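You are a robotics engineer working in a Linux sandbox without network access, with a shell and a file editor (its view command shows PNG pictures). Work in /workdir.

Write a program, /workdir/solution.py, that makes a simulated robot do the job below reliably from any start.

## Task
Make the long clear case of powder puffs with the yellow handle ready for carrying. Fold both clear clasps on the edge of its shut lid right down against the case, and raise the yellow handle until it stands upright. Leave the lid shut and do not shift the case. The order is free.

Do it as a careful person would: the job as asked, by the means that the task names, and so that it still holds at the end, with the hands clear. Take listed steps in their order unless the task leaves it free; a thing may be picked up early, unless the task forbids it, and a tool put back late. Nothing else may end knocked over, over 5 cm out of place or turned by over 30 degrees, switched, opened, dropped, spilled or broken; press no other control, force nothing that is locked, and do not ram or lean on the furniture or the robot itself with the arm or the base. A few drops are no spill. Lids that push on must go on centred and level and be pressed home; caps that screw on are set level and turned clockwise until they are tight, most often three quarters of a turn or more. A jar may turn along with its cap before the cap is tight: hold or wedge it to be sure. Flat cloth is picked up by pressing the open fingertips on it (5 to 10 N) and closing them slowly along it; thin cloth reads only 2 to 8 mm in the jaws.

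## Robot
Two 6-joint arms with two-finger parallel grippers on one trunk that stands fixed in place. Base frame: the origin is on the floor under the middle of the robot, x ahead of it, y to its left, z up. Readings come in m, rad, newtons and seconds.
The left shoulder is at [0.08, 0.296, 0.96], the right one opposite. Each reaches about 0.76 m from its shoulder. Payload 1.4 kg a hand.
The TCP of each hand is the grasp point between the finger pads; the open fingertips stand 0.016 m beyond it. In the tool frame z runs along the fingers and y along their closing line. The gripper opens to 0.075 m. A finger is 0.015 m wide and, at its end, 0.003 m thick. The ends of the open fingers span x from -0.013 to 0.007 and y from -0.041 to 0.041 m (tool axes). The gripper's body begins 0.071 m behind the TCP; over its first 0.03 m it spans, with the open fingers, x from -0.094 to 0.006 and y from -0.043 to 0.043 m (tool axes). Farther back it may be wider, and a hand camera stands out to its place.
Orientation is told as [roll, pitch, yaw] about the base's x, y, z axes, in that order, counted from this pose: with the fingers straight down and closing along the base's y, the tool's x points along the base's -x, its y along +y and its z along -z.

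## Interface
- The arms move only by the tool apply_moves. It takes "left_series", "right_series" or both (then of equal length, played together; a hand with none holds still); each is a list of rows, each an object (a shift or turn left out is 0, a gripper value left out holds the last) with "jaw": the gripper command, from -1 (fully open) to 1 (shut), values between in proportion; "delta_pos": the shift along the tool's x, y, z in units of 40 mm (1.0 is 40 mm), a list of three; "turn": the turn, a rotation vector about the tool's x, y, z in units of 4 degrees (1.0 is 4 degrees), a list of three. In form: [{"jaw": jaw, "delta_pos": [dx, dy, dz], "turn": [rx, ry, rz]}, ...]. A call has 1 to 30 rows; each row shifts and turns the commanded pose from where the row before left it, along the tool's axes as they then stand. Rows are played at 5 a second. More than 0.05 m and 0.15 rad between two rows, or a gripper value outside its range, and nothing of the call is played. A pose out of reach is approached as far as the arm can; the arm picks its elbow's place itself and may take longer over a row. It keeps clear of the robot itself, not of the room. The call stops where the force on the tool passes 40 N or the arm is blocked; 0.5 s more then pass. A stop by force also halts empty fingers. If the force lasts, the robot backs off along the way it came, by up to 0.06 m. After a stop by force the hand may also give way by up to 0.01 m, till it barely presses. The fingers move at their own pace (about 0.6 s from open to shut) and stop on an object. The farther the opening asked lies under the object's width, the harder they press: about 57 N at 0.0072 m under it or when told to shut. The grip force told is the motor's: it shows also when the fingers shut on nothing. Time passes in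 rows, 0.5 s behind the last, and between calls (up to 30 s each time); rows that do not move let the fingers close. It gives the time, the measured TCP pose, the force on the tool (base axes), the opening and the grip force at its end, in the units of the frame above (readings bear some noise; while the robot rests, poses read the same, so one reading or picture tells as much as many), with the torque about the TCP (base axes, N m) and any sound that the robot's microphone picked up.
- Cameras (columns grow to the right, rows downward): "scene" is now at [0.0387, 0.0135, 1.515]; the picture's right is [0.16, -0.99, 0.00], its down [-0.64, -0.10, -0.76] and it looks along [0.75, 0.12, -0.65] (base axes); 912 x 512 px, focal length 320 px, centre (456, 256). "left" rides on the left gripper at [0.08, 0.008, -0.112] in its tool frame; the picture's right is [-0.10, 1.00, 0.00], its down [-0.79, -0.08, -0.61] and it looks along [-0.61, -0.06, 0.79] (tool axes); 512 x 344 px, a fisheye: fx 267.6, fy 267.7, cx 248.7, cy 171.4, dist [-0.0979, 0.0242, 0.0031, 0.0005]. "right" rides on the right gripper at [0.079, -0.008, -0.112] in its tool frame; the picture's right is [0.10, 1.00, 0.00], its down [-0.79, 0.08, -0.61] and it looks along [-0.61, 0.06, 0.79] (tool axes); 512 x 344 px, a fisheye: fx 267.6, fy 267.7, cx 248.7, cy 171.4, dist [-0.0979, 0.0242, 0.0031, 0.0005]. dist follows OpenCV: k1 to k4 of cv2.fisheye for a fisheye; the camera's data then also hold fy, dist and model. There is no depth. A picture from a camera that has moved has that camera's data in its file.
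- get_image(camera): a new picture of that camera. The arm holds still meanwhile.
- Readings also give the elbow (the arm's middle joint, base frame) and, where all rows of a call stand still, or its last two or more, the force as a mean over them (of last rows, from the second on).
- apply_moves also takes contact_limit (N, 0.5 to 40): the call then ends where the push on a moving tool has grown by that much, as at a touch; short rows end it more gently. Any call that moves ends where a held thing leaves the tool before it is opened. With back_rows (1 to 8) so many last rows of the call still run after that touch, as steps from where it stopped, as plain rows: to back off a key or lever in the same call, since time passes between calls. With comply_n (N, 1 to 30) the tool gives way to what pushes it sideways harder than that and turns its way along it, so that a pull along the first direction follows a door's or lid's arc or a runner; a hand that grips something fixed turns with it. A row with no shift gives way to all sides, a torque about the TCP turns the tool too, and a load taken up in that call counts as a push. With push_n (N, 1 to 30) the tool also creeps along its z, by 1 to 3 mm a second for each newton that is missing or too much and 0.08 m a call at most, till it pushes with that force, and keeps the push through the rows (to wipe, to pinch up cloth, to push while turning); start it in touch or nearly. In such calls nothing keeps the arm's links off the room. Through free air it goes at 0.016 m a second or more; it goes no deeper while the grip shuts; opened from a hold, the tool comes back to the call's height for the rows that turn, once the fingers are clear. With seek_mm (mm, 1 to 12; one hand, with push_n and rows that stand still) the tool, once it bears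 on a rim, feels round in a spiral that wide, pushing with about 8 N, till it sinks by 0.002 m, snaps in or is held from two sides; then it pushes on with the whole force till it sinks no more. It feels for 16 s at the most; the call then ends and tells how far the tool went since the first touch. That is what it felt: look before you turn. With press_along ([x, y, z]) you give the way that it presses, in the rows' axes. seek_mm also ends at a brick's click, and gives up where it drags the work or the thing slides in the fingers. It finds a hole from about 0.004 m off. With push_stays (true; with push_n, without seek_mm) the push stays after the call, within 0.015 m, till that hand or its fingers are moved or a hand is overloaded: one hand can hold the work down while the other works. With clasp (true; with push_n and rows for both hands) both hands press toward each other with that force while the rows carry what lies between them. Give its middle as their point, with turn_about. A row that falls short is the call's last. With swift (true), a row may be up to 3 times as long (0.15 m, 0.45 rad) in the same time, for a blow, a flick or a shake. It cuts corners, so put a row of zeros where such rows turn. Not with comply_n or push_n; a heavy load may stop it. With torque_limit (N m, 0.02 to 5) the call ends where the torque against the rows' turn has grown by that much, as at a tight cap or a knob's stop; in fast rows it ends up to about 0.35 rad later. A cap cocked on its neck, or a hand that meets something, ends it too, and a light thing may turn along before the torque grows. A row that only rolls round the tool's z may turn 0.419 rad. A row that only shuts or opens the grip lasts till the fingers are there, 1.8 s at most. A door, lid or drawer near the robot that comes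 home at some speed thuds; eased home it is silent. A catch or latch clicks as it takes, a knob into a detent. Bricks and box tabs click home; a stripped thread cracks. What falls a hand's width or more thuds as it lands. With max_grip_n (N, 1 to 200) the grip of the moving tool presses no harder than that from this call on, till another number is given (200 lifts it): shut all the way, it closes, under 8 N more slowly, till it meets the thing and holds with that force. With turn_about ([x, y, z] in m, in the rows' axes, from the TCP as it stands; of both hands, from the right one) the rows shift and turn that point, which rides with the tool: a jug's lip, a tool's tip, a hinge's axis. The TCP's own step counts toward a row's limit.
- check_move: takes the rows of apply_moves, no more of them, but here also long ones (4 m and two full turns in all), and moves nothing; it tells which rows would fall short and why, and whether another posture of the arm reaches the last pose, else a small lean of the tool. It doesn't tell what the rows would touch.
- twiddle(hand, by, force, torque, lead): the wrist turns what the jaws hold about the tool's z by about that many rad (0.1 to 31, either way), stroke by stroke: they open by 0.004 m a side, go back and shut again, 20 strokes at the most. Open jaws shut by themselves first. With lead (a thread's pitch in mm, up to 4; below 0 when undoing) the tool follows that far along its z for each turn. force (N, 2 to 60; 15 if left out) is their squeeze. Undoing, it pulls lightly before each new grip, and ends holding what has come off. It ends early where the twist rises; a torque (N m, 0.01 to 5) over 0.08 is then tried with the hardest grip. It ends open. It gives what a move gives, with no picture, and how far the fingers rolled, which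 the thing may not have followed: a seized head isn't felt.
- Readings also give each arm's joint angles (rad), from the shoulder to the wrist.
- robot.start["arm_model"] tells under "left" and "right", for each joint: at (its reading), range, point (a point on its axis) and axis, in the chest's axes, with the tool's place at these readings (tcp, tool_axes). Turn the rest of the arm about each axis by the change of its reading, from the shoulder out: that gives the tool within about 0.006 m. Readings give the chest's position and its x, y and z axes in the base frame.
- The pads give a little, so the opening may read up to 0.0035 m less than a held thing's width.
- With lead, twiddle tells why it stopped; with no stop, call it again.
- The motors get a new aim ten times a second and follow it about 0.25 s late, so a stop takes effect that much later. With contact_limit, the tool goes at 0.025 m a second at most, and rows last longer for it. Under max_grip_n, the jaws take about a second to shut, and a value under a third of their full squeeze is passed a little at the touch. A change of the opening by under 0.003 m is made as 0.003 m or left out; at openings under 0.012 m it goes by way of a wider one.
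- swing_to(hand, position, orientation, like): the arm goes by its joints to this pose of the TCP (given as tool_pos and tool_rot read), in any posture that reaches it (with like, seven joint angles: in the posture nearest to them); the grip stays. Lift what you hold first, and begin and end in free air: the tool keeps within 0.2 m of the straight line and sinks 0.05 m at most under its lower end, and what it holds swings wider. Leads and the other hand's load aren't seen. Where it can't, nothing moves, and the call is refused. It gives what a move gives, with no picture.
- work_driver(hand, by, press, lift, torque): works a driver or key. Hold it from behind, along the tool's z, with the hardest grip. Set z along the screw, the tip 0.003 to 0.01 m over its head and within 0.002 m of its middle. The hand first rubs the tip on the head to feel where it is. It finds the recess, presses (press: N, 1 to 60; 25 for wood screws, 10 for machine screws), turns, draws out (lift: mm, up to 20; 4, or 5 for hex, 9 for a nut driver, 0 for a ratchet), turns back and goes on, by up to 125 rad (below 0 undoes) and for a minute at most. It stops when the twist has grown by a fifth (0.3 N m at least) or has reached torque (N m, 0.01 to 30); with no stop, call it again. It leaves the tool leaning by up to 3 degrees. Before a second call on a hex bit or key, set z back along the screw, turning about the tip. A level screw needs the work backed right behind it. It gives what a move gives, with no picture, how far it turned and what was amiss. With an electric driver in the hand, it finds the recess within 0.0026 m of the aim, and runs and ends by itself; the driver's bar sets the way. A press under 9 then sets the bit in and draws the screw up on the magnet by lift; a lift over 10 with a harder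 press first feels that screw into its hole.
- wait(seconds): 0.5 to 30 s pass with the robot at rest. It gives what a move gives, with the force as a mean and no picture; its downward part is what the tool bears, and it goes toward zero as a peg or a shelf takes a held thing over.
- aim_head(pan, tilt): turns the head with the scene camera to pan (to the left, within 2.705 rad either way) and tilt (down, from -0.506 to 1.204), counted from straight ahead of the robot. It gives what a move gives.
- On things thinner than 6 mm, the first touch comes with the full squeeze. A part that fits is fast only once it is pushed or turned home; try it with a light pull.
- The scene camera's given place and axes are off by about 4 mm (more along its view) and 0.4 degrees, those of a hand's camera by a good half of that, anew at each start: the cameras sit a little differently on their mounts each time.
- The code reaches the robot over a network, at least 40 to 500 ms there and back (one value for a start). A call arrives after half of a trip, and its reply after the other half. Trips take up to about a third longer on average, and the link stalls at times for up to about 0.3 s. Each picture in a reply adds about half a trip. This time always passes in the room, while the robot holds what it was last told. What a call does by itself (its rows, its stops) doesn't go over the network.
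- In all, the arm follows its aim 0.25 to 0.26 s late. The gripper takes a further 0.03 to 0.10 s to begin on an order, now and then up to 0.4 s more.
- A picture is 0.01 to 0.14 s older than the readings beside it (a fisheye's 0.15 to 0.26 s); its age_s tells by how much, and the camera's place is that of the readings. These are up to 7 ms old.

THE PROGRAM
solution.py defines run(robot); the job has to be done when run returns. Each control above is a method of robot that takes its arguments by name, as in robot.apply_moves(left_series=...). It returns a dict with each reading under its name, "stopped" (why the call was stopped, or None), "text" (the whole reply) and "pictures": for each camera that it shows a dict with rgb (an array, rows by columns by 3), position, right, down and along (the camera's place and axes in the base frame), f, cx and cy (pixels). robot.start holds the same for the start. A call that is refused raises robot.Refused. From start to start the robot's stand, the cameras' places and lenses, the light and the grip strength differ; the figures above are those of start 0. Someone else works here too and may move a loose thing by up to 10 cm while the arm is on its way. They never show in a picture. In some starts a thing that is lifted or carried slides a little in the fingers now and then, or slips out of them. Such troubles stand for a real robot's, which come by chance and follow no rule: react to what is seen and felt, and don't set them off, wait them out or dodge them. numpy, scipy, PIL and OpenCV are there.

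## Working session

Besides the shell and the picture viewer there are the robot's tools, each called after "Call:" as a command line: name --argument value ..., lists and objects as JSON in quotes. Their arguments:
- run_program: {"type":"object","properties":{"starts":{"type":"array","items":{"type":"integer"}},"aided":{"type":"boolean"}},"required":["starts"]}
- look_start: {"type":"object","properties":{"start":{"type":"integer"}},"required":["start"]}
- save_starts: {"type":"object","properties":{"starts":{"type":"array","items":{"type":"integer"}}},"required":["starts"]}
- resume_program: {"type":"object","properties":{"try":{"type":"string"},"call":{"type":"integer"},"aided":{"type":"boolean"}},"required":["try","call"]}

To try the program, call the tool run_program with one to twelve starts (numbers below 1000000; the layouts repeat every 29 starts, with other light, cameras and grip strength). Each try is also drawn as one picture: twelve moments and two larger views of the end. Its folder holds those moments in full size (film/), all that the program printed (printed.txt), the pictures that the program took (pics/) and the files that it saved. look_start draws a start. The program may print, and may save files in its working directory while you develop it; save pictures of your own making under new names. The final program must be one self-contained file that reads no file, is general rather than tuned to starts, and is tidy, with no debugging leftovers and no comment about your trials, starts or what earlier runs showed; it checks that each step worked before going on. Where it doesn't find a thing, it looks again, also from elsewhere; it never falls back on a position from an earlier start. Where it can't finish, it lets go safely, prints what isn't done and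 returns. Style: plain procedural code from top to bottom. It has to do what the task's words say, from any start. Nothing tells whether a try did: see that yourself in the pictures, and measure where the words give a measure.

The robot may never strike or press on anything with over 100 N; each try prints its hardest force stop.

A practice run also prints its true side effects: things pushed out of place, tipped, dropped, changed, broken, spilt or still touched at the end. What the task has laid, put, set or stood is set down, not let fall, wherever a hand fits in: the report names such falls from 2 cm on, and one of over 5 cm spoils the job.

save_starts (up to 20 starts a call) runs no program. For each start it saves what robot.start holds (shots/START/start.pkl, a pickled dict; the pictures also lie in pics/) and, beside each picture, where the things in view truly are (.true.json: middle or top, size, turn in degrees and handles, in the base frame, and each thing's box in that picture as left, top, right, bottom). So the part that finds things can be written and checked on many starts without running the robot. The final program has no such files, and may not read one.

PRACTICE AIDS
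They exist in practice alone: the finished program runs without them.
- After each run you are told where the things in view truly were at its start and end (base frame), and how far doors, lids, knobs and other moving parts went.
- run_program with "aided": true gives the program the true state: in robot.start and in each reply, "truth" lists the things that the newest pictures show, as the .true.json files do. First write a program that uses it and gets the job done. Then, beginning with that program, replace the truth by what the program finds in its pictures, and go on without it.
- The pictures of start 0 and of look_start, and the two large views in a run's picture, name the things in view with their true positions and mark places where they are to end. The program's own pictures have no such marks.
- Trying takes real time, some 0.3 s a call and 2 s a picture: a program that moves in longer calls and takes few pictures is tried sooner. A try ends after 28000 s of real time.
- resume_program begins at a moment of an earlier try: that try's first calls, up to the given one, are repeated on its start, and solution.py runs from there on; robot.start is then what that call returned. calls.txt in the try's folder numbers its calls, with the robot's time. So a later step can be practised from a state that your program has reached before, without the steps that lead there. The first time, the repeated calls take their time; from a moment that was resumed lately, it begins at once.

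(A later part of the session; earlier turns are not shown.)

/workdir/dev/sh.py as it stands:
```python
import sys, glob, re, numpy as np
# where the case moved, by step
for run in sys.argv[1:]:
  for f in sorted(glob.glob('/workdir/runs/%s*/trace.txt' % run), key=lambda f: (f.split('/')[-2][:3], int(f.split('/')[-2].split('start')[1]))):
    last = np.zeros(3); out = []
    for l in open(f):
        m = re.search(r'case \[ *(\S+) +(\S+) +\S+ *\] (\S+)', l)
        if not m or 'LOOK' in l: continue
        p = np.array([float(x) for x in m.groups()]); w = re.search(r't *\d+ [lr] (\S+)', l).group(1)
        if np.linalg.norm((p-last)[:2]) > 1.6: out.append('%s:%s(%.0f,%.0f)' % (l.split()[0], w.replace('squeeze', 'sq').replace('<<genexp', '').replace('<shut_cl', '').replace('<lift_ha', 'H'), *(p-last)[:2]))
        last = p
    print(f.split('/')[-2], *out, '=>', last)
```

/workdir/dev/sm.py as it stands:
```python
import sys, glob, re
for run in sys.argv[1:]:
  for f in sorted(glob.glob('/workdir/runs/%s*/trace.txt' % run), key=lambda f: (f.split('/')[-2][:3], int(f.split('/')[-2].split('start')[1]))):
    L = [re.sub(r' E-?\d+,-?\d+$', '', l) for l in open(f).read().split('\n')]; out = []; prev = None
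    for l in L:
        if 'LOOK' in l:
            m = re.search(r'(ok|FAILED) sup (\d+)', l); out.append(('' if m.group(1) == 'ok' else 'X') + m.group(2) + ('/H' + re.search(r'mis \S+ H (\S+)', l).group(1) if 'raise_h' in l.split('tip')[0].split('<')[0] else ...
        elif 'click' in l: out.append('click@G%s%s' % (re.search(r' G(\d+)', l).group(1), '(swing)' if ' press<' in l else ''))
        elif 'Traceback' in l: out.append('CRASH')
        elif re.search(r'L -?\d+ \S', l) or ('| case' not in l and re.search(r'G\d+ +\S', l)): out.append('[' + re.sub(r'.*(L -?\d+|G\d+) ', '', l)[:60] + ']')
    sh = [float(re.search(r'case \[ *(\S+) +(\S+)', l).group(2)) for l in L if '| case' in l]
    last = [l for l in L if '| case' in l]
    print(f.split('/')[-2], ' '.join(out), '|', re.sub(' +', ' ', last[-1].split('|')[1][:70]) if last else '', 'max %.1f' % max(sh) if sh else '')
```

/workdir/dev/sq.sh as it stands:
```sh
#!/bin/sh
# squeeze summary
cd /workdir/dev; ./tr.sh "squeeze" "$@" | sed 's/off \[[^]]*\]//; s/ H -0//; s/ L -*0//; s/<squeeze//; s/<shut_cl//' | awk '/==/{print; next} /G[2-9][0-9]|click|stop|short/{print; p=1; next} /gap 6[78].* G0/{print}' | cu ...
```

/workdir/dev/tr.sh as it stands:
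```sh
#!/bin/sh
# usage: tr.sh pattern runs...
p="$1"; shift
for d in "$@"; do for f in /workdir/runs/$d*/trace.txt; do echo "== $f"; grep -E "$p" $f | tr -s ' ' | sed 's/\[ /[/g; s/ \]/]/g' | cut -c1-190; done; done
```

```bash
cd /workdir/dev; python3 sm.py 029 | cut -c1-300; python3 sh.py 029 | cut -c1-260; ./sq.sh 029
```

```text
029_start0 97 86 72 click@G40 45 43 click@G34(swing) 45 40 40 36 41 39/H55 38/H83 37/H86 39/H89 |  case [3.5 7.8 0. ] 1.2 H 90 C [-0. -0.] L -0 max 7.8
029_start8 92 76 69 click@G41(swing) 52 50 click@G40(swing) 44 39 41 40 40 43/H56 42/H84 41/H89 |  case [4.9 4.9 0. ] 1.2 H 90 C [-0. -0.] L -0 max 4.9
029_start10 90 81 67 click@G35(swing) 53 50 click@G39(swing) 41 39 37 33 39 37/H56 37/H82 37/H91 |  case [3.5 4.9 0. ] 0.8 H 91 C [-0. -0.] L -0 max 4.9
029_start12 89 75 65 click@G37(swing) 52 51 click@G38(swing) 48 38 40 39 41 43/H55 42/H87 |  case [7.1 5.7 0. ] 1.2 H 87 C [-0. -0.] L -0 max 5.7
029_start0 16:grip<sq(0,3) 17:press<sq(1,-2) 56:moveH(4,3) => [3.5 7.8 1.2]
029_start8 61:gripH(1,1) 62:moveH(4,1) => [4.9 4.9 1.2]
029_start10 57:moveH(3,1) => [3.5 4.9 0.8]
029_start12 57:moveH(6,2) => [7.1 5.7 1.2]
== /workdir/runs/029_start0/trace.txt
 15 t 33 r grip tip [-82.9 -40.4 -35.7]  F [-0. -4. 21.] gap 63.0 G32 | case [-0.7 0.7 0.] 0.0 C [8.1 74.7] E160,92
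 16 t 34 r grip tip [-82.7 -36.5 -34.]  F [1. -2. 20.] gap 61.0 G40 | case [-0.7 3.5 2.] 0.0 C [-0. 74.7] heard: click E158,93
 17 t 36 r press tip [-83.4 -38.3 -37.4]  F [0. -0. 22.] gap 61.0 G40 | case [0. 1.4 0.] 0.0 C [-0. 74.7] E164,106
 22 t 44 r grip tip [-83.4 -30.8 -27.3]  F [-0. -1. 1.] gap 67.6 G0 | case [-0.7 2.1 0.] -0.4 C [-0. 74.7]
 33 t 70 r grip tip [67.4 -39. -34.2]  F [-0. -3. 20.] gap 62.8 G33 | case [0. 2.8 0.] 0.0 C [-0. 9.4] E157,97
 34 t 71 r grip tip [67.6 -39.1 -33.9]  F [0. -2. 20.] gap 62.8 G33 | case [-0.7 3.5 0.] 0.0 C [-0. 9.5] E158,96
 35 t 73 r press tip [66.6 -36.5 -35.4]  F [1. -2. 21.] gap 60.8 G34 | case [-0.7 3.5 0.] 0.4 C [-0. -0.] heard: click E159,111
 40 t 81 r grip tip [69.1 -30.3 -26.2]  F [-0. -2. 1.] gap 68.2 G0 | case [0. 4.2 0.] 0.4 C [-0. -0.]
== /workdir/runs/029_start10/trace.txt
 15 t 30 r grip tip [-81.6 -42.9 -38.5]  F [-1. -3. 24.] gap 62.8 G28 | case [0. 0. 0.] 0.0 C [8.8 74.8] E155,93
 16 t 31 r grip tip [-81.1 -42.1 -38.4]  F [-1. -5. 23.] gap 62.4 G39 | case [0. 0. 0.] 0.0 C [7.5 74.8] E153,93
 17 t 33 r press tip [-82.5 -41.8 -41.5]  F [-1. -3. 24.] gap 60.5 G35 | case [0. 0. 0.] 0.0 C [-0. 74.8] heard: click E162,111
 22 t 41 r grip tip [-82.3 -32.3 -26.7]  F [1. -3. 1.] gap 67.9 G0 | case [-0.7 0.7 0.] 0.0 C [-0. 74.8]
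 33 t 65 r grip tip [69.8 -41.6 -34.4]  F [-2. -6. 20.] gap 63.2 G30 | case [0. 1.4 0.] 0.4 C [-0. 9.5] E160,86
 34 t 66 r grip tip [70. -40.9 -34.2]  F [-2. -2. 21.] gap 62.8 G38 | case [0. 1.4 0.] 0.4 C [-0. 7.9] E158,87
 35 t 68 r press tip [69.5 -39.5 -35.5]  F [-1. -4. 23.] gap 60.1 G39 | case [0.7 2.1 0.] 0.4 C [-0. -0.] heard: click E166,94
== /workdir/runs/029_start12/trace.txt
 15 t 34 r grip tip [-79.6 -40.9 -38.]  F [-2. -4. 22.] gap 62.9 G30 | case [0. 0. 0.] 0.0 C [10.3 74.8] E151,105
 16 t 35 r grip tip [-79.7 -39.8 -37.5]  F [-1. -4. 21.] gap 62.6 G40 | case [0. 1.4 0.] 0.0 C [8.2 74.8] E149,109
 17 t 38 r press tip [-80.8 -39.4 -42.2]  F [-1. -2. 24.] gap 60.5 G37 | case [0. 1.4 0.] -0.4 C [-0. 74.8] heard: click E160,113
 22 t 46 r grip tip [-80.4 -30.5 -27.8]  F [0. 1. 0.] gap 68.0 G0 | case [0. 1.4 0.] -0.4 C [-0. 74.8]
 35 t 77 r grip tip [70.5 -39.5 -32.]  F [-3. -6. 22.] gap 61.5 G30 | case [0. 1.4 0.] 0.0 C [-0. 9.1] E157,88
 36 t 78 r grip tip [70.7 -38.8 -31.9]  F [-3. -6. 20.] gap 61.2 G41 | case [0.7 2.1 0.] 0.0 C [-0. 8.6] E155,90
 37 t 80 r press tip [70. -36.7 -33.5]  F [-0. -2. 23.] gap 59.2 G38 | case [0.7 2.1 0.] 0.0 C [-0. -0.] heard: click E163,104
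 42 t 89 r grip tip [70.1 -31.8 -25.7]  F [-2. -6. 2.] gap 67.7 G0 | case [0. 2.8 0.] 0.4 C [-0. -0.]
== /workdir/runs/029_start8/trace.txt
 17 t 33 r grip tip [-86.9 -43.8 -37.9]  F [0. -0. 21.] gap 64.8 G28 | case [0. 0. 0.] -0.4 C [9.8 74.8] E144,98
 18 t 34 r grip tip [-87.7 -43.1 -37.5]  F [-0. -1. 20.] gap 64.2 G43 | case [0. 1.4 0.] -0.4 C [7.9 74.8] E144,97
 19 t 36 r press tip [-85.4 -44.6 -43.4]  F [-0. 1. 24.] gap 61.4 G41 | case [0. 1.4 0.] -0.4 C [-0. 74.8] heard: click E157,96
 24 t 44 r grip tip [-81.5 -33.4 -24.8]  F [-0. -6. 3.] gap 67.9 G0 | case [0. 1.4 0.] -0.4 C [-0. 74.8]
 36 t 68 r grip tip [65.5 -41.1 -37.]  F [1. 3. 18.] gap 65.7 G27 | case [0. 1.4 0.] 0.0 C [-0. 9.7] E150,87
 37 t 69 r grip tip [65.7 -41. -36.7]  F [2. 2. 19.] gap 64.8 G41 | case [0. 1.4 0.] 0.0 C [-0. 8.5] E151,83
 38 t 72 r press tip [66.9 -40.7 -38.4]  F [-1. -3. 23.] gap 62.0 G40 | case [0. 2.8 1.] 0.0 C [-0. 0.6] heard: click E161,107
 43 t 80 r grip tip [69. -31.7 -23.9]  F [1. -0. 2.] gap 68.5 G0 | case [0.7 3.5 0.] 0.4 C [-0. -0.]
```

```bash
cd /workdir/dev; ls; cat mk.sh; wc -l p*.py; cat p1_head.py p2_vision.py
```

```text
arm.py
ba0.py
ba1.py
detect.py
dt.py
e1.py
e10.py
e11.py
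e12.py
e2.py
e3.py
e4.py
e5.py
e6.py
e7.py
e8.py
e9.py
exp.py
fits1.pkl
ft.py
geo.py
head.py
jo.py
kin.py
kin2.py
kin3.py
lag.py
lib0.py
lk.py
mk.sh
mont.py
o1.png
old_p5_job.txt
p1_head.py
p2_vision.py
p3_find.py
p4_arm.py
p5_job.py
p9_log.py
sh.py
sm.py
sq.sh
stiff.py
stiff2.py
t1.py
tips.py
tr.sh
vb.py
vision.py
vt.py
z1.py
#!/bin/sh
cd /workdir/dev
if [ "$1" = final ]; then cat p[1-8]_*.py > ../solution.py; else cat p[1-9]_*.py > ../solution.py; fi
python3 -m py_compile ../solution.py && echo built
   37 p1_head.py
  194 p2_vision.py
   75 p3_find.py
  146 p4_arm.py
  225 p5_job.py
   53 p9_log.py
  730 total
"""Makes the clear case ready for carrying: snaps its two clasps shut and raises its handle.

The case is light and the arms are soft and read their own pose only roughly. So every step is
planned from the working hand's own camera, and a clasp is squeezed between two fingers of one
hand: one fingertip presses on the lid, which also holds the case still, the other closes the clasp.
"""
import cv2
import numpy as np
from scipy.ndimage import gaussian_filter1d, map_coordinates
from scipy.optimize import least_squares
from scipy.spatial.transform import Rotation as Rot

X, Y, Z = np.eye(3)

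# The case's own frame: origin midway between the handle's pivots, x along the case (to the
# right when facing the clasps), y toward the lid's hinge, z up. Lengths in m.
DIM = dict(span=0.054, reach=0.036, la=0.1318, lb=0.0476, lz=-0.0067, ra=0.1329, rb=0.0486, rz=-0.0217,
           pitch=0.0435, dz=-0.023, cw=0.0158, c0=-0.0526, z0=-0.0093, c1=-0.0733, z1=-0.0163)
LID_TOP = -0.005
CLASP_X = 0.074
CLASP_PIVOT = np.array([0.0, -0.053, -0.013])
CLASP_OPEN = np.radians(75)
CLASP_CATCH = np.radians(11)  # where a folded clasp meets its catch

# The arms. A hand's place is that of the point between its fingertips.
JOINTS = [0, 1, 3, 4, 5, 6]
STIFFNESS = np.array([80.0, 80.0, 80.0, 11.0, 10.0, 10.0])  # N m per rad, shoulder to wrist
FRICTION = np.array([0.003, 0.013, 0.007, 0.005, 0.007, 0.005])  # rad by which a joint trails
MOST_WIND_UP = 0.17  # rad from command to joint; a little more, and the upper arm counts as blocked
DOWN = np.diag([-1.0, 1.0, -1.0])
TIP = np.array([0.005, 0.0, 0.016])
FULL_OPENING = 0.075
PINCH = 0.068  # the opening that spans a clasp and the lid
PUSH = 0.06  # the opening while one finger pushes the handle
LIFT = np.radians(55)  # how far the handle is lifted in the grip


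def turn(axis, angle):
    return Rot.from_rotvec(np.asarray(axis) * angle).as_matrix()


def camera_axes(pic):
    return np.array([pic["right"], pic["down"], pic["along"]]).T


def project(pic, points):
    p = (points - pic["position"]) @ camera_axes(pic)
    if pic.get("model") == "fisheye":
        off = np.maximum(np.hypot(p[..., 0], p[..., 1]), 1e-9)
        angle = np.arctan2(off, p[..., 2])
        scale = angle * np.polyval([*pic["dist"][::-1], 1], angle ** 2) / off
    else:
        scale = 1 / np.maximum(p[..., 2], 1e-3)
    return p[..., :2] * scale[..., None] * [pic["f"], pic.get("fy", pic["f"])] + [pic["cx"], pic["cy"]]


def rays(pic, pixels):
    p = (pixels - [pic["cx"], pic["cy"]]) / [pic["f"], pic.get("fy", pic["f"])]
    if pic.get("model") == "fisheye":
        off = np.maximum(np.linalg.norm(p, axis=1), 1e-9)
        angle = off
        for _ in range(8):
            angle = off / np.polyval([*pic["dist"][::-1], 1], angle ** 2)
        d = np.column_stack([p * (np.sin(angle) / off)[:, None], np.cos(angle)])
    else:
        d = np.column_stack([p, np.ones(len(p))])
    d = d @ camera_axes(pic).T
    return d / np.linalg.norm(d, axis=1, keepdims=True)


def sample(image, pixels, outside=0.0):
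    return map_coordinates(image, [pixels[..., 1], pixels[..., 0]], order=1, mode="grid-constant", cval=outside)


def prepare(pic):
    """Adds to a picture its brightness, its yellowness and where the dark hands hide the view."""
    rgb = cv2.GaussianBlur(pic["rgb"].astype(np.float32), (0, 0), 0.6)
    grey = rgb.mean(axis=2)
    pale = rgb[grey >= np.percentile(grey, 60)]
    white = np.median(pale, axis=0)
    r, g, b = np.moveaxis(rgb / white, 2, 0)
    yellow = (np.minimum(r, 1.5 * g) - b) / (r + b + 0.15) * (g < 1.02 * r)
    dark = (grey < 0.36 * white.mean()) & (yellow < 0.2)
    return dict(pic, position=np.asarray(pic["position"], float), grey=grey / white.mean(),
                yellow=yellow, dark=dark, mask=yellow > 0.27)


def handle_corners(angle):
    a, r = DIM["span"], DIM["reach"]
    y, z = r * np.cos(angle), r * np.sin(angle)
    return np.array([[-a, -0.07 * y, -0.07 * z], [-a, y, z], [a, y, z], [a, -0.07 * y, -0.07 * z]])


def clasp_corners(side, angle):
    w = DIM["cw"]
    plate = np.array([[-w, DIM["c0"], DIM["z0"]], [-w, DIM["c1"], DIM["z1"]],
                      [w, DIM["c1"], DIM["z1"]], [w, DIM["c0"], DIM["z0"]]])
    return (plate - CLASP_PIVOT) @ turn(X, CLASP_OPEN - angle).T + CLASP_PIVOT + side * CLASP_X * X


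def along(a, b, count):
    """Points spread over the line from a to b, and the line's direction at each."""
    a, b = np.asarray(a, float), np.asarray(b, float)
    points = a + np.outer((np.arange(count) + 0.5) / count, b - a)
    return np.hstack([points, np.tile((b - a) / np.linalg.norm(b - a), (count, 1))])


def bright_lines():
    """The lid's top edge, the rim and the dividers, which show as thin bright lines."""
    lines = [along([-0.124, DIM["rb"], DIM["rz"]], [0.124, DIM["rb"], DIM["rz"]], 24)]
    for a, b, z in ((DIM["la"], DIM["lb"], DIM["lz"]), (DIM["ra"], DIM["rb"], DIM["rz"])):
        lines += [along([-0.052, -b, z], [0.052, -b, z], 12)]
        for s in (-1, 1):
            lines += [along([s * 0.096, -b, z], [s * 0.126, -b, z], 4), along([s * a, -0.042, z], [s * a, 0.042, z], 9)]
    for k in range(-2, 3):
        lines += [along([k * DIM["pitch"], -0.042, DIM["dz"]], [k * DIM["pitch"], 0.036, DIM["dz"]], 7)]
    return np.vstack(lines)


def clasp_outline(side, angle):
    c = clasp_corners(side, angle)
    return np.vstack([along(c[k], c[(k + 1) % 4], 5) for k in range(4)])


def place(case, points):
    return case["pos"] + points @ case["rot"].T


def shifted(case, step, about):
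    """The case shifted by step[:3], turned by step[3:6] about a point, its handle by step[6]."""
    q = turn(step[3:6], 1)
    return dict(case, pos=about + q @ (case["pos"] - about) + step[:3], rot=q @ case["rot"],
                handle=case["handle"] + step[6])


def handle_distance(pic, case, dirs):
    """How far each ray passes from the middle line of the handle, in m."""
    corners = place(case, handle_corners(case["handle"])) - pic["position"]
    best = np.full(len(dirs), np.inf)
    for a, b in zip(corners, corners[1:]):
        start = a - dirs * (dirs @ a)[:, None]
        run = b - a - dirs * (dirs @ (b - a))[:, None]
        t = np.clip(-(start * run).sum(1) / ((run * run).sum(1) + 1e-12), 0, 1)
        best = np.minimum(best, np.linalg.norm(start + t[:, None] * run, axis=1))
    return best


def handle_misfit(pic, blob, guess):
    """A function that tells, in pixels, how the handle of a case near the guess and a yellow blob disagree."""
    pixels = np.argwhere(blob)[:, ::-1].astype(float)
    pixels = pixels[::1 + len(pixels) // 400]
    dirs = rays(pic, pixels)
    hidden = cv2.dilate(pic["dark"].astype(np.uint8), np.ones((5, 5), np.uint8)) > 0
    gap = cv2.distanceTransform((~(blob | hidden)).astype(np.uint8), cv2.DIST_L2, 5)
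    thickness = max(1, 0.002 * pic["f"] / np.linalg.norm(guess["pos"] - pic["position"]))

    def misfit(case):
        c = place(case, handle_corners(case["handle"]))
        line = np.vstack([np.linspace(a, b, 8) for a, b in zip(c, c[1:])])
        off = handle_distance(pic, case, dirs) * pic["f"] / np.linalg.norm(c.mean(0) - pic["position"])
        return np.r_[off * np.sqrt(40 / len(dirs)) / thickness, sample(gap, project(pic, line))]
    return misfit


def profiles(pic, case, lines, reach):
    """Brightness across model lines: pixel places, normals, offsets in pixels, values, usable ones."""
    points = place(case, lines[:, :3])
    at = project(pic, points)
    run = project(pic, points + 0.001 * lines[:, 3:] @ case["rot"].T) - at
    run /= np.linalg.norm(run, axis=1, keepdims=True) + 1e-9
    normal = run[:, ::-1] * [1, -1]
    step = np.maximum(0.5, 0.0004 * pic["f"] / np.linalg.norm(points - pic["position"], axis=1))
    offsets = step[:, None] * np.arange(-reach - 6, reach + 7)
    grid = at[:, None] + offsets[..., None] * normal[:, None]
    values = np.mean([sample(pic["grey"], grid + k * (step[:, None] * run)[:, None]) for k in (-4, -2, 0, 2, 4)], axis=0)
    middle = grid[:, reach:reach + 13]
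    usable = sample((pic["dark"] | pic["mask"]).astype(np.float32), middle, 1).max(1) < 0.3
    return at, normal, offsets, values, usable


def line_evidence(pic, case, reach):
    """Model points, and how much each offset across their line looks like that line (0 to 1)."""
    lines = bright_lines()
    at, normal, offsets, values, usable = profiles(pic, case, lines, reach)
    parts = [(lines, at, normal, offsets, -gaussian_filter1d(values, 2.5, order=2) / 0.003 * usable[:, None])]
    for side, angle in zip((-1, 1), case["clasps"]):
        lines = clasp_outline(side, angle)
        at, normal, offsets, values, usable = profiles(pic, case, lines, reach)
        inward = np.sign(((at.mean(0) - at) * normal).sum(1)) * usable
        parts.append((lines, at, normal, offsets, gaussian_filter1d(values, 2, order=1) / 0.02 * inward[:, None]))
    lines, at, normal, offsets, strength = (np.concatenate(p) for p in zip(*parts))
    strength = np.maximum(strength[:, 6:-6], 0)
    return lines[:, :3], at, normal, offsets[:, 6:-6], strength / (1 + strength)


def fit_case(pic, blob, guess, about, spread):
    """Fits the case to a picture, from a guess that is good to within spread (see shifted)."""
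    misfit = handle_misfit(pic, blob, guess)
    rough = least_squares(lambda s: np.r_[misfit(shifted(guess, s * spread, about)), s], np.zeros(7),
                          loss="soft_l1", f_scale=2, max_nfev=40)
    state, certainty = rough.x, rough.jac.T @ rough.jac + 0.01 * np.eye(7)
    doubt = np.linalg.pinv(certainty)
    random = np.random.default_rng(0)

    # The handle alone leaves the case's lean open: try many poses against the clear parts.
    case = shifted(guess, state * spread, about)
    points, at, normal, offsets, strength = line_evidence(pic, case, 40)
    slopes = np.array([((project(pic, place(shifted(guess, (state + 0.01 * e) * spread, about), points)) - at)
                        * normal).sum(1) / 0.01 for e in np.eye(7)]) / (offsets[:, 1] - offsets[:, 0])
    centre, cloud = np.zeros(7), 4 * doubt
    for blur in (2.5, 2, 1.5, 1, 0.7, 0.5):
        tries = random.multivariate_normal(centre, cloud, 4000, check_valid="ignore")
        index = np.clip(np.rint(tries @ slopes).astype(int) + 40, 0, 80)
        score = gaussian_filter1d(strength, blur)[np.arange(len(points)), index].sum(1)
        best = tries[np.argsort(0.15 * ((tries @ certainty) * tries).sum(1) - score)[:40]]
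        centre, cloud = best[:10].mean(0), 1.5 * np.cov(best.T) + 1e-4 * doubt
    state = state + centre

    for reach in (5, 4, 3):
        points, at, normal, offsets, strength = line_evidence(pic, shifted(guess, state * spread, about), reach)
        peak = strength ** 4 + 1e-12
        found = at + normal * ((peak * offsets).sum(1) / peak.sum(1))[:, None]
        weight = strength.max(1) / (offsets[:, 1] - offsets[:, 0])

        def errors(s):
            case = shifted(guess, s * spread, about)
            return np.r_[((project(pic, place(case, points)) - found) * normal).sum(1) * weight, misfit(case), s]
        state = least_squares(errors, state, loss="soft_l1", max_nfev=10).x
    case = shifted(guess, state * spread, about)
    strength = line_evidence(pic, case, 1)[4].max(1)
    return dict(case, support=strength.sum() - 0.3 * state[:3] @ state[:3], misfit=np.sqrt(np.mean(misfit(case) ** 2)))
```

```bash
cd /workdir/dev; cat p3_find.py p4_arm.py
```

```text
def yellow_blobs(pic):
    """The yellow patches of a picture, the largest first; close neighbours count as one."""
    count, labels = cv2.connectedComponents(cv2.dilate(pic["mask"].astype(np.uint8), np.ones((7, 7), np.uint8)))
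    blobs = [pic["mask"] & (labels == k) for k in range(1, count)]
    return sorted((b for b in blobs if b.sum() >= 25), key=lambda b: -b.sum())[:6]


def search(pic, like):
    """Fits to every yellow patch a case that stands about as high and as level as the given one."""
    lean = 0.08 if pic.get("model") == "fisheye" else 0.01
    middle = 0.75 * handle_corners(like["handle"])[1:3].mean(0)
    eye = (pic["position"] - like["pos"]) @ like["rot"]
    fits = []
    for blob in yellow_blobs(pic):
        dirs = rays(pic, np.argwhere(blob)[:, ::-1].astype(float)) @ like["rot"]
        if dirs[:, 2].max() > -0.1:
            continue
        flat = eye + dirs * ((middle[2] - eye[2]) / dirs[:, 2:])
        length = np.linalg.svd(flat - flat.mean(0), full_matrices=False)[2][0]
        if not 0.05 < np.ptp(flat @ length) < 0.2:
            continue
        for half in (0, np.pi):
            yaw = turn(Z, np.arctan2(length[1], length[0]) + half)
            guess = dict(like, pos=place(like, flat.mean(0) - yaw @ middle), rot=like["rot"] @ yaw)
            fits.append(fit_case(pic, blob, guess, guess["pos"], np.array([0.05] * 3 + [lean, lean, 0.2, 0.01])))
    return fits


def best_fit(fits, support):
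    good = [fit for fit in fits if fit["support"] >= support and fit["misfit"] < 0.9 and -0.15 < fit["handle"] < 3.3]
    return max(good, key=lambda fit: fit["support"], default=None)


def picture(robot, camera):
    return prepare(robot.get_image(camera=camera)["pictures"][camera])


def camera_error(pic, arm):
    """How far off their true place the hand's own open fingertips show in its picture, in tool axes."""
    width, corner, pixels = arm["gap"] + 0.003, np.array([0.002, 0, -0.002]), []
    for side in (-1, 1):
        x, y = np.rint(project(pic, arm["tip"] + arm["rot"] @ (corner + side * width / 2 * Y))).astype(int) - 18
        patch = cv2.resize(pic["grey"][y:y + 48, x:x + 37], None, fx=4, fy=4, interpolation=cv2.INTER_CUBIC)
        dark = patch < 0.55 * np.percentile(patch, 3) + 0.45 * np.median(patch[:60])
        labels = cv2.connectedComponents(dark.astype(np.uint8))[1]
        rows, columns = np.nonzero(labels == labels[-1, patch[-1].argmin()])
        pixels.append((np.array([columns[rows < rows.min() + 12].mean(), rows.min()]) + 0.5) / 4 - 0.5 + [x, y])
    dirs = rays(pic, np.array(pixels)) @ arm["rot"]
    depths = np.linalg.lstsq(dirs.T * [-1, 1], width * Y, rcond=None)[0]
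    return (pic["position"] - arm["tip"]) @ arm["rot"] + depths @ dirs / 2 - corner


def look(robot, arm, case, far=False, handles=()):
    """Updates the case to where this hand's camera sees it; False if the picture doesn't show it.

    With handles, the handle's angle is measured too, starting from each of these angles.
    """
    pic = picture(robot, arm["name"])
    if arm["gap"] > 0.055:
        arm["camera_errors"].append(camera_error(pic, arm))
    pic["position"] = pic["position"] - arm["rot"] @ np.median(arm["camera_errors"], axis=0)
    dirs = rays(pic, np.argwhere(pic["mask"])[:, ::-1].astype(float))
    spread = np.r_[[0.02] * 3 + [0.07] * 3 if far else [0.008] * 3 + [0.025] * 3, 0.5 if handles else 0.01]
    blob = pic["mask"].copy()
    blob[pic["mask"]] = handle_distance(pic, case, dirs) < 0.07
    guesses = [dict(case, handle=angle) for angle in handles or [case["handle"]]]
    jolts = np.random.default_rng(0).normal(size=(3, 7)) * spread * [[0], [0.5], [0.5]]
    fits = [fit_case(pic, blob, shifted(guess, np.r_[jolt[:6], 0], arm["tip"]), arm["tip"], spread)
            for guess in guesses for jolt in jolts if blob.sum() >= 50]
    fit = best_fit(fits, 34 if far else 28) or best_fit([f for guess in guesses for f in search(pic, guess)], 42)
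    if fit:
        case.update(fit)
    return fit is not None


def new_arm(start, hand):
    model = start["arm_model"][hand]
    arm = {key: np.array(model[key], float)[JOINTS] for key in ("at", "range", "point", "axis")}
    arm["axis"] /= np.linalg.norm(arm["axis"], axis=1, keepdims=True)
    arm["point"] += start["chest position"]
    arm["home_rot"] = Rot.from_matrix(np.array(model["tool_axes"]).T).as_matrix()
    arm["home_tip"] = np.array(model["tcp"]) + start["chest position"] + arm["home_rot"] @ TIP
    arm.update(name=hand, q=arm["at"], way=np.zeros(6), bias=np.zeros(6), load=np.zeros(6), clicks=0)
    take_readings(arm, start)
    arm["command"] = arm["tip"], arm["rot"]
    arm["camera_errors"] = [camera_error(prepare(start["pictures"][hand]), arm)]
    return arm


def forward(arm, q):
    """The hand's place, its axes and the Jacobian at these joint angles."""
    rot, shift, points, axes = np.eye(3), np.zeros(3), [], []
    turns = Rot.from_rotvec(arm["axis"] * (q - arm["at"])[:, None]).as_matrix()
    for point, axis, joint in zip(arm["point"], arm["axis"], turns):
        points.append(rot @ point + shift)
        axes.append(rot @ axis)
        shift = shift + rot @ (point - joint @ point)
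        rot = rot @ joint
    tip = rot @ arm["home_tip"] + shift
    return tip, rot @ arm["home_rot"], np.vstack([np.cross(axes, tip - points).T, np.transpose(axes)])


def inverse(arm, tip, rot, q):
    """Joint angles near q for a pose, and how far they are from their ends (below 0: out of reach)."""
    low, high = arm["range"].T
    for _ in range(40):
        p, r, jacobian = forward(arm, q)
        error = np.r_[tip - p, 0.2 * Rot.from_matrix(rot @ r.T).as_rotvec()]
        if np.linalg.norm(error) < 3e-5:
            return q, min((q - low).min(), (high - q).min())
        jacobian[3:] *= 0.2
        step = np.linalg.solve(jacobian.T @ jacobian + 1e-4 * np.eye(6), jacobian.T @ error)
        q = np.clip(q + step * min(1, 0.4 / np.abs(step).max()), low, high)
    return q, -np.linalg.norm(error)


def take_readings(arm, reply):
    hand = arm["name"]
    arm["rot"] = Rot.from_euler("xyz", reply[hand + "_tool_rot"]).as_matrix() @ DOWN
    arm["tip"] = np.array(reply[hand + "_tool_pos"]) + arm["rot"] @ TIP
    arm["q"] = inverse(arm, arm["tip"], arm["rot"], np.array(reply[hand + "_joint angles"])[JOINTS])[0]
    arm["gap"] = reply[hand + "_finger_gap"]
    arm["clicks"] += "click" in reply.get("text", "")


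def between(start, end, step, swing):
    """Poses from start to end, at most step (m) and swing (rad) apart."""
    (p0, r0), (p1, r1) = start, end
    rotation = Rot.from_matrix(r1 @ r0.T).as_rotvec()
    count = int(max(np.linalg.norm(p1 - p0) / step, np.linalg.norm(rotation) / swing)) + 1
    return [(p0 + (p1 - p0) * k / count, turn(rotation, k / count) @ r0) for k in range(1, count + 1)]


def rows_through(poses):
    """The rows that take the hand from each of these poses to the next."""
    return [dict(delta_pos=(r0.T @ (p1 - r1 @ TIP - p0 + r0 @ TIP) / 0.04).tolist(),
                 turn=(Rot.from_matrix(r0.T @ r1).as_rotvec(degrees=True) / 4).tolist())
            for (p0, r0), (p1, r1) in zip(poses, poses[1:])]


def play(robot, arm, commands, opening=None, step=0.035, **options):
    """Commands these poses one after the other; False if the arm was stopped or fell short."""
    jaw = {} if opening is None else {"jaw": max(-1, 1 - 2 * opening / FULL_OPENING)}
    poses = [arm["command"]]
    for command in commands:
        poses += between(poses[-1], command, step, 0.13)
    rows = [dict(row, **jaw) for row in rows_through(poses) + [{}]]
    arm["command"] = poses[-1]
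    for first in range(0, len(rows), 30):
        reply = robot.apply_moves(**{arm["name"] + "_series": rows[first:first + 30]}, **options)
        take_readings(arm, reply)
        short = "out of reach" in reply["text"]
        if reply["stopped"] or short and not arm["load"].any():
            arm.update(command=forward(arm, arm["q"] + arm["bias"])[:2], way=np.zeros(6), load=np.zeros(6))
        if reply["stopped"] or short:
            return False
    return True


def move(robot, arm, path, opening=None, step=0.03, **options):
    """Leads the hand through poses, with each joint commanded ahead of its friction."""
    poses, q, commands = [(arm["tip"], arm["rot"])], arm["q"], []
    for pose in path:
        poses += between(poses[-1], pose, step, min(0.11, 10 * step))
    for tip, rot in poses[1:]:
        last, q = q, inverse(arm, tip, rot, q)[0]
        arm["way"] = np.clip(arm["way"] + (q - last) / 0.002, -1, 1)
        commands.append(forward(arm, q + FRICTION * arm["way"] + arm["bias"] + arm["load"])[:2])
    arm["goal"] = q
    return play(robot, arm, commands, opening, **options)


def settle(robot, arm, pose, opening=None, step=0.03):
    """Moves through free air to a pose, and learns from what is left how the joints sag."""
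    for _ in range(3):
        if not move(robot, arm, [pose], opening, step):
            return False
        miss = np.linalg.norm(arm["tip"] - pose[0])
        if miss > 0.008:
            arm["command"] = forward(arm, arm["q"] + FRICTION * arm["way"] + arm["bias"])[:2]
        else:
            arm["bias"] = np.clip(arm["bias"] + 0.4 * (arm["goal"] - arm["q"]), -0.025, 0.025)
        if miss < 0.003:
            break
    return True


def wind_up(arm, q, force, point):
    """How far the springy joints must be commanded beyond q for the hand to push with a force at a point."""
    tip, _, jacobian = forward(arm, q)
    return jacobian.T @ np.r_[force, np.cross(point - tip, force)] / STIFFNESS


def press(robot, arm, force, point, swing=np.zeros(3)):
    """Makes the hand push with this force at a point, or as hard as it may, and swing about that point."""
    free = inverse(arm, *arm["command"], arm["q"] + arm["load"])[0] - arm["load"]
    tip, rot, _ = forward(arm, arm["q"])
    change = inverse(arm, point + turn(swing, 1) @ (tip - point), turn(swing, 1) @ rot, arm["q"])[0] - arm["q"]
    load = wind_up(arm, arm["q"] + change, force, point)
    while np.abs(free + load - arm["q"])[:3].max() > MOST_WIND_UP and np.abs(load).max() > 0.1:
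        load = 0.98 * load
    count = int(max(np.abs(load - arm["load"]).max() / 0.028, np.linalg.norm(swing) / 0.01)) + 1
    ramp = np.linspace(free + arm["load"], free + change + load, count + 1)[1:]
    arm["load"] = load
    return play(robot, arm, [forward(arm, q)[:2] for q in ramp], step=0.02)


def grip(robot, arm, opening, force=200):
    return play(robot, arm, [arm["command"]], opening, max_grip_n=force)


def park(robot, arm):
    """Lifts the open hand clear and takes it back beside its shoulder."""
    side = 1 if arm["name"] == "left" else -1
    rest = np.array([0.26, 0.37 * side, 0.99])
    for _ in range(2):
        if np.linalg.norm(arm["tip"] - rest) > 0.03:
            lifted = arm["tip"] + 0.6 * max(0, rest[2] - arm["tip"][2]) * Z - 0.04 * arm["rot"][:, 2]
            move(robot, arm, [(lifted, arm["rot"]), (rest, turn(Z, 0.3 * side) @ DOWN)], FULL_OPENING)
```

```bash
cd /workdir/dev; cat p5_job.py p9_log.py
```

```text
def facing(yaw, tilt):
    """Hand axes in the case's frame: yaw 0 faces the clasps, tilt counts from straight down (degrees)."""
    return turn(Z, np.radians(yaw + 90)) @ turn(Y, -np.radians(tilt)) @ DOWN


def at(case, point, rot):
    """A pose given in the case's frame, in the base frame."""
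    return place(case, np.asarray(point, float)), case["rot"] @ rot


def local(case, point):
    return (point - case["pos"]) @ case["rot"]


def ease(arm, poses):
    """The least room in any joint at these poses and a little farther out, up to a comfortable amount."""
    farther = [(tip + 0.03 * (tip - arm["point"][0]), rot) for tip, rot in poses]
    return min(0.25, *(inverse(arm, tip, rot, arm["at"])[1] for tip, rot in poses + farther))


def find_case(robot, arms, like, pictures):
    """Searches the given pictures for the case, then looks around with the hands out of the way."""
    case = best_fit([fit for pic in pictures for fit in search(pic, like)], 50)
    if case:
        return case
    for arm in arms:
        park(robot, arm)
    for pan, tilt in ((0, 0.9), (-0.7, 0.9), (0.7, 0.9), (0, 0.6)):
        robot.aim_head(pan=pan, tilt=tilt)
        case = best_fit([fit for name in ("scene", "left", "right") for fit in search(picture(robot, name), like)], 45)
        if case:
            return case
    return None


def survey(robot, arms, arm, case, yaw, handles=()):
    """Brings a hand near the case, with the other one out of the way, and finds the case in its camera."""
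    for other in arms:
        if other is not arm:
            park(robot, other)
    point = 0.08 * Z - 0.1 * turn(Z, np.radians(yaw)) @ Y
    for tilt in (40, 30, 45, 40):
        settle(robot, arm, at(case, point, facing(yaw, tilt)), FULL_OPENING)
        if not look(robot, arm, case, True, handles):
            park(robot, arm)
            case.update(find_case(robot, arms, case, [picture(robot, "scene")]) or {})
        elif np.linalg.norm(local(case, arm["tip"]) - point) < 0.05:
            return True
    return False


def hover(robot, arm, case, points, rot, opening, handles=()):
    """Closes in on the last of these points, with a new look at each; False if the case isn't as expected."""
    for point, slack in zip(points, [0.03] * (len(points) - 1) + [0.01]):
        if not (settle(robot, arm, at(case, point, rot), opening) and look(robot, arm, case, handles=handles)):
            return False
        if np.linalg.norm(local(case, arm["tip"]) - point) > slack:
            return False
    return True


def clasp_posture(robot, arms, case, side):
    """The arm and the hand's axes for a clasp: fingers closing across the case, the rear one higher."""
    def poses(rot):
        return [at(case, [side * CLASP_X, -0.035, z], rot) for z in (0.045, -0.025)]

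    choices = [(arm, facing(0, 32) @ turn(Z, roll * np.pi / 2) @ turn(Y, -np.radians(lean)))
               for roll in (1, -1) for arm in arms[::-roll] for lean in (0, 10, -10, 20, -20, 30, -30, -40)]
    choices.sort(key=lambda c: -ease(c[0], poses(c[1])))
    for arm, rot in choices:
        # Pressing takes a command far below the lid, which must keep clear of the robot's body as well.
        path = [arm["command"], *poses(rot)]
        q = inverse(arm, *path[-1], arm["at"])[0]
        path.append(forward(arm, q + wind_up(arm, q, -32 * Z, path[-1][0] + 0.03 * case["rot"][:, 1]))[:2])
        if "body" not in robot.check_move(**{arm["name"] + "_series": rows_through(path)})["text"]:
            return arm, rot
    return choices[0]


def squeeze_clasp(robot, arm, case, upward):
    """Presses the upper fingertip on the lid, squeezes the clasp home with the lower one and lets go."""
    def upper_tip():
        return arm["tip"] + arm["rot"] @ upward * arm["gap"] / 2

    clicks = arm["clicks"]
    going = local(case, upper_tip())[2] < LID_TOP + 0.008 and press(robot, arm, -24 * Z, upper_tip())
    for squeeze in (20, 32, 44):
        if going and arm["clicks"] == clicks and arm["gap"] > 0.058:
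            going = grip(robot, arm, 0.05, squeeze)
    # The clasp's lip swings down as it closes. The hand follows it, or the case would rock.
    # A stiff clasp also takes a shove, as little as will do, or the upper fingertip would slip.
    for degrees, shove in ((3, 2), (2, 2), (2, 4.5), (1.5, 7)):
        force = case["rot"] @ [0, shove * (arm["clicks"] == clicks), -25]
        going = going and press(robot, arm, force, upper_tip(), np.radians(degrees) * case["rot"][:, 0])
        if arm["clicks"] > clicks or arm["gap"] < 0.052:
            break
    # Fingers that spring open under the full press would drag the case along.
    if going and grip(robot, arm, 0.05, 12):
        press(robot, arm, -6 * Z, upper_tip())
    grip(robot, arm, arm["gap"] + 0.002)
    press(robot, arm, 0 * Z, upper_tip())
    grip(robot, arm, PINCH)


def shut_clasp(robot, arms, case, side, seen_by):
    """Folds a clasp down and squeezes it until it clicks; returns the arm that did it, or None."""
    for _ in range(5):
        arm, rot = clasp_posture(robot, arms, case, side)
        if seen_by is not arm:
            if not survey(robot, arms, arm, case, 0):
                continue
            arm, rot = clasp_posture(robot, [arm], case, side)
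        upward = Y * np.sign(rot[2, 1])

        def lower_tip(*path):
            to_hand = rot @ (upward * PINCH / 2 + 0.0065 * X) + 0.005 * abs(rot[2, 0]) * Z
            return [to_hand + [side * (CLASP_X + 0.002), y, z] for y, z in path]

        seen_by, clicks = None, arm["clicks"]
        if not hover(robot, arm, case, lower_tip((-0.072, 0.03), (-0.068, 0.006)), rot, PINCH):
            continue
        fold = lower_tip((-0.068, -0.01), (-0.067, -0.019), (-0.064, -0.025), (-0.059, -0.03))
        round_lip = lower_tip((-0.068, -0.02), (-0.086, -0.014), (-0.077, -0.026), (-0.07, -0.035),
                              (-0.0655, -0.0395), (-0.065, -0.045))
        case["clasps"][side > 0] = CLASP_CATCH
        if all(move(robot, arm, [at(case, point, rot) for point in path], step=0.005) for path in (fold, round_lip)):
            squeeze_clasp(robot, arm, case, upward)
        away = [local(case, arm["tip"]) + [0, -0.012, 0.016], *lower_tip((-0.078, 0.02))]
        move(robot, arm, [at(case, point, rot) for point in away], step=0.01)
        if arm["clicks"] > clicks:
            case["clasps"][side > 0] = 0.0
            return arm
    return None


def handle_posture(arms, case):
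    """The arm, the yaw and the hand's axes for the handle: from one end of the case, closing across the bar."""
    def poses(rot):
        return [at(case, s @ Y * DIM["reach"] + z * Z, s @ rot) for s in (np.eye(3), turn(X, LIFT)) for z in (0, 0.03)]

    choices = [(arm, yaw, facing(yaw, tilt)) for tilt in (38, 45, 30, 20) for yaw in (-90, 90) for arm in arms]
    return max(choices, key=lambda c: ease(c[0], poses(c[2])))


def lift_handle(robot, arm, case, rot):
    """Pinches the handle's bar and turns the hand with it, well up; False if it didn't get that far."""
    bar = np.array([0, DIM["reach"] - 0.0015, LID_TOP])
    begin, end = turn(X, case["handle"]), turn(X, LIFT)
    # The hand's pose reads differently once it has turned, so look at the case from there first.
    if not hover(robot, arm, case, [end @ bar + 0.02 * Z, end @ bar + 0.005 * Z], end @ rot, 0.03):
        return False
    turned = dict(case)
    if not hover(robot, arm, case, [begin @ bar + 0.035 * Z, begin @ (bar + 0.016 * Z)], begin @ rot, 0.028):
        return False
    if move(robot, arm, [at(case, begin @ (bar - 0.004 * Z), begin @ rot)], step=0.005):
        grip(robot, arm, 0.007, 20)
    done = 0.008 < arm["gap"] < 0.015
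    if done:
        tip, axes, path = local(case, arm["tip"]), case["rot"].T @ arm["rot"], []
        for share in np.linspace(0, 1, 9)[1:]:
            swing = turn(X, share * (LIFT - case["handle"]))
            (p0, r0), (p1, r1) = (at(seen, swing @ tip, swing @ axes) for seen in (case, turned))
            path.append((p0 + share * (p1 - p0), turn(Rot.from_matrix(r1 @ r0.T).as_rotvec(), share) @ r0))
        done = move(robot, arm, path, step=0.008)
        case["handle"] = LIFT
    grip(robot, arm, 0.03)
    move(robot, arm, [(arm["tip"] - 0.012 * arm["rot"][:, 2] + 0.008 * Z, arm["rot"])], step=0.01)
    return done


def push_handle(robot, arm, case, rot, offset):
    """Pushes the raised handle upright with the fingertip on the side that it leans to."""
    lean, side = abs(np.cos(case["handle"])), np.sign(np.cos(case["handle"]))
    y, z = 0.042 * lean + 0.008, min(0.042 * np.sin(case["handle"]) - 0.012, 0.026)
    path = [(y, z), (min(y, 0.018), 0.028), (0.003 + side * offset, 0.03)]
    move(robot, arm, [at(case, [0, side * (y - PUSH / 2), z], rot) for y, z in path], PUSH, step=0.004)
    move(robot, arm, [at(case, [0, -0.01 * side, 0.03], rot)], step=0.008)


def raise_handle(robot, arms, case):
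    """Lifts the handle and pushes it on until it is seen to stand upright."""
    handles, seen, offset = (), False, 0.0
    for _ in range(10):
        if not seen:
            arm, yaw, rot = handle_posture(arms, case)
            if not survey(robot, arms, arm, case, yaw, handles):
                continue
        handles, pushing = tuple(np.radians([0, 50, 85, 115])), seen and case["handle"] > np.radians(42)
        if pushing:
            push_handle(robot, arm, case, rot, offset)
        elif case["handle"] <= np.radians(42) and not lift_handle(robot, arm, case, rot):
            seen = False
            continue
        seen = hover(robot, arm, case, [np.array([0, 0.01, 0.055])], rot, PUSH, handles)
        if seen and abs(np.degrees(case["handle"]) - 90) < 3.5:
            return True
        if seen and pushing:
            offset -= np.clip(0.028 * np.cos(case["handle"]), -0.004, 0.004)
    return False


def run(robot):
    arms = [new_arm(robot.start, hand) for hand in ("left", "right")]
    undone = ["shut the left clasp", "shut the right clasp", "raise the handle"]
    like = dict(pos=0.8 * Z, rot=np.eye(3), handle=0.0, clasps=[CLASP_OPEN, CLASP_OPEN])
    try:
        case = find_case(robot, arms, like, [prepare(pic) for pic in robot.start["pictures"].values()])
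        if case is None:
            print("The case with the yellow handle is nowhere to be seen.")
        else:
            # The clasps come first: they keep the lid shut while the handle is pulled.
            arm = None
            for side, name in ((-1, "left"), (1, "right")):
                arm = shut_clasp(robot, arms, case, side, arm)
                if arm:
                    undone.remove(f"shut the {name} clasp")
            if raise_handle(robot, arms, case):
                undone.remove("raise the handle")
    except robot.Refused as refusal:
        print("The robot refused a call:", refusal)
    for arm in arms:
        park(robot, arm)
    print("Not done: " + ", ".join(undone) if undone else "Both clasps clicked shut and the handle stands upright.")


import pickle, traceback
np.set_printoptions(precision=1, suppress=True, linewidth=200)
LOG, OUT, S = [], [], dict(T={}, n=0)
def say(*a): OUT.append(' '.join(map(str, a)))
def true_case():
    T = S['T']
    if 'carry handle' not in T: return None
    h = T['carry handle']; u = np.array(h['axis']); u = u/np.linalg.norm(u)
    return dict(pos=np.array(h['pivot']), rot=np.array([u, np.cross(Z, u), Z]).T, handle=np.radians(h['now']), clasps=[np.radians(T[k]['now']) if k in T else CLASP_OPEN for k in ('left clasp', 'right clasp')])
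def state():
    T = true_case()
    if T is None: return ''
    T0 = S.setdefault('T0', T)
    return '| case %s %.1f H %.0f C %s L %.0f' % ((T['pos']-T0['pos'])@T0['rot']*1000, np.degrees(Rot.from_matrix(T0['rot'].T@T['rot']).as_rotvec()[2]), np.degrees(T['handle']), np.degrees(T['clasps']), S['T'].get('puff case lid', {}).get('now', 0))
class Spy:
    def __init__(self, robot): self.robot = robot; self.start = robot.start; self.Refused = robot.Refused; self.note(robot.start)
    def note(self, r): S['T'].update({x['name']: x for x in r.get('truth', [])}); state()
    def __getattr__(self, name):
        def call(**kw):
            r = getattr(self.robot, name)(**kw); self.note(r); S['n'] += 1
            if name == 'get_image': S['pic'] = r['pictures'][kw['camera']]
            else: S['r'] = r
            return r
        return call
import sys
def callers(): 
    f = sys._getframe(2); names = []
    while f.f_code.co_name not in ('run', 'logged_run') and len(names) < 3:
        if f.f_code.co_name not in ('hover',) and not f.f_code.co_name.startswith('logged'): names.append(f.f_code.co_name[:7])
        f = f.f_back
    return '<'.join(names[:2])
plain_play, plain_look, plain_run, plain_find = play, look, run, find_case
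def logged_play(robot, arm, commands, opening=None, **kw):
    ok = plain_play(robot, arm, commands, opening, **kw); r = S['r']; h = arm['name']; c = S.get('case')
    extra = [l[:160] for l in r['text'].split('\n') if not l.startswith(('t:', 'left_', 'right_', 'chest', 'head', 'stops so far')) and 'joints allow' not in l]
    if c: say('%3d t%3.0f' % (S['n'], r['t']), h[0], '%-15s' % callers(), 'tip', local(c, arm['tip'])*1000, 'off', (arm['tip']-forward(arm, arm.get('goal', arm['q']))[0])@c['rot']*1000, 'F', (np.array(r[h+'_contact_force'])@c['rot']).round(), 'gap %.1f G%.0f' % (arm['gap']*1000, r[h+'_grasp_force']), state(), *extra, *(['E%d,%d' % tuple(1000*(inverse(arm, *arm['command'], arm['q']+arm['load'])[0]-arm['q'])[1:3])] if arm['load'].any() else []))
    return ok
def logged_look(robot, arm, case, *a, **kw):
    S['case'] = case; before = dict(case, clasps=list(case['clasps'])); ok = plain_look(robot, arm, case, *a, **kw); T = true_case()
    LOG.append(dict(n=S['n'], who=callers(), pic=S['pic'], before=before, after=dict(case, clasps=list(case['clasps'])), ok=ok, T=T, tip=arm['tip'], rot=arm['rot'], q=arm['q'], kw=kw, a=a, hand=arm['name'], gap=arm['gap']))
    err = '' if T is None else 'err %s %s' % ((local(case, arm['tip'])-local(T, arm['tip']))*1000, np.degrees(Rot.from_matrix(case['rot'].T@T['rot']).as_rotvec()))
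    say('%3d   LOOK' % S['n'], '%-15s' % callers(), 'tip', local(case, arm['tip'])*1000, 'ok' if ok else 'FAILED', 'sup %.0f mis %.2f H %.0f' % (case['support'], case['misfit'], np.degrees(case['handle'])), err, state())
    return ok
def logged_find(*a):
    c = plain_find(*a); S.setdefault('case', c); say('find', c and (c['pos']*1000, round(c['support']))); return c
play, look, find_case = logged_play, logged_look, logged_find
def logged_run(robot):
    try: plain_run(Spy(robot))
    except Exception: say(traceback.format_exc()); print(traceback.format_exc()[-600:])
    open('trace.txt', 'w').write('\n'.join(OUT)+'\n'); pickle.dump(dict(start=dict(robot.start, pictures=None), looks=LOG), open('looks.pkl', 'wb'))
run = logged_run
```

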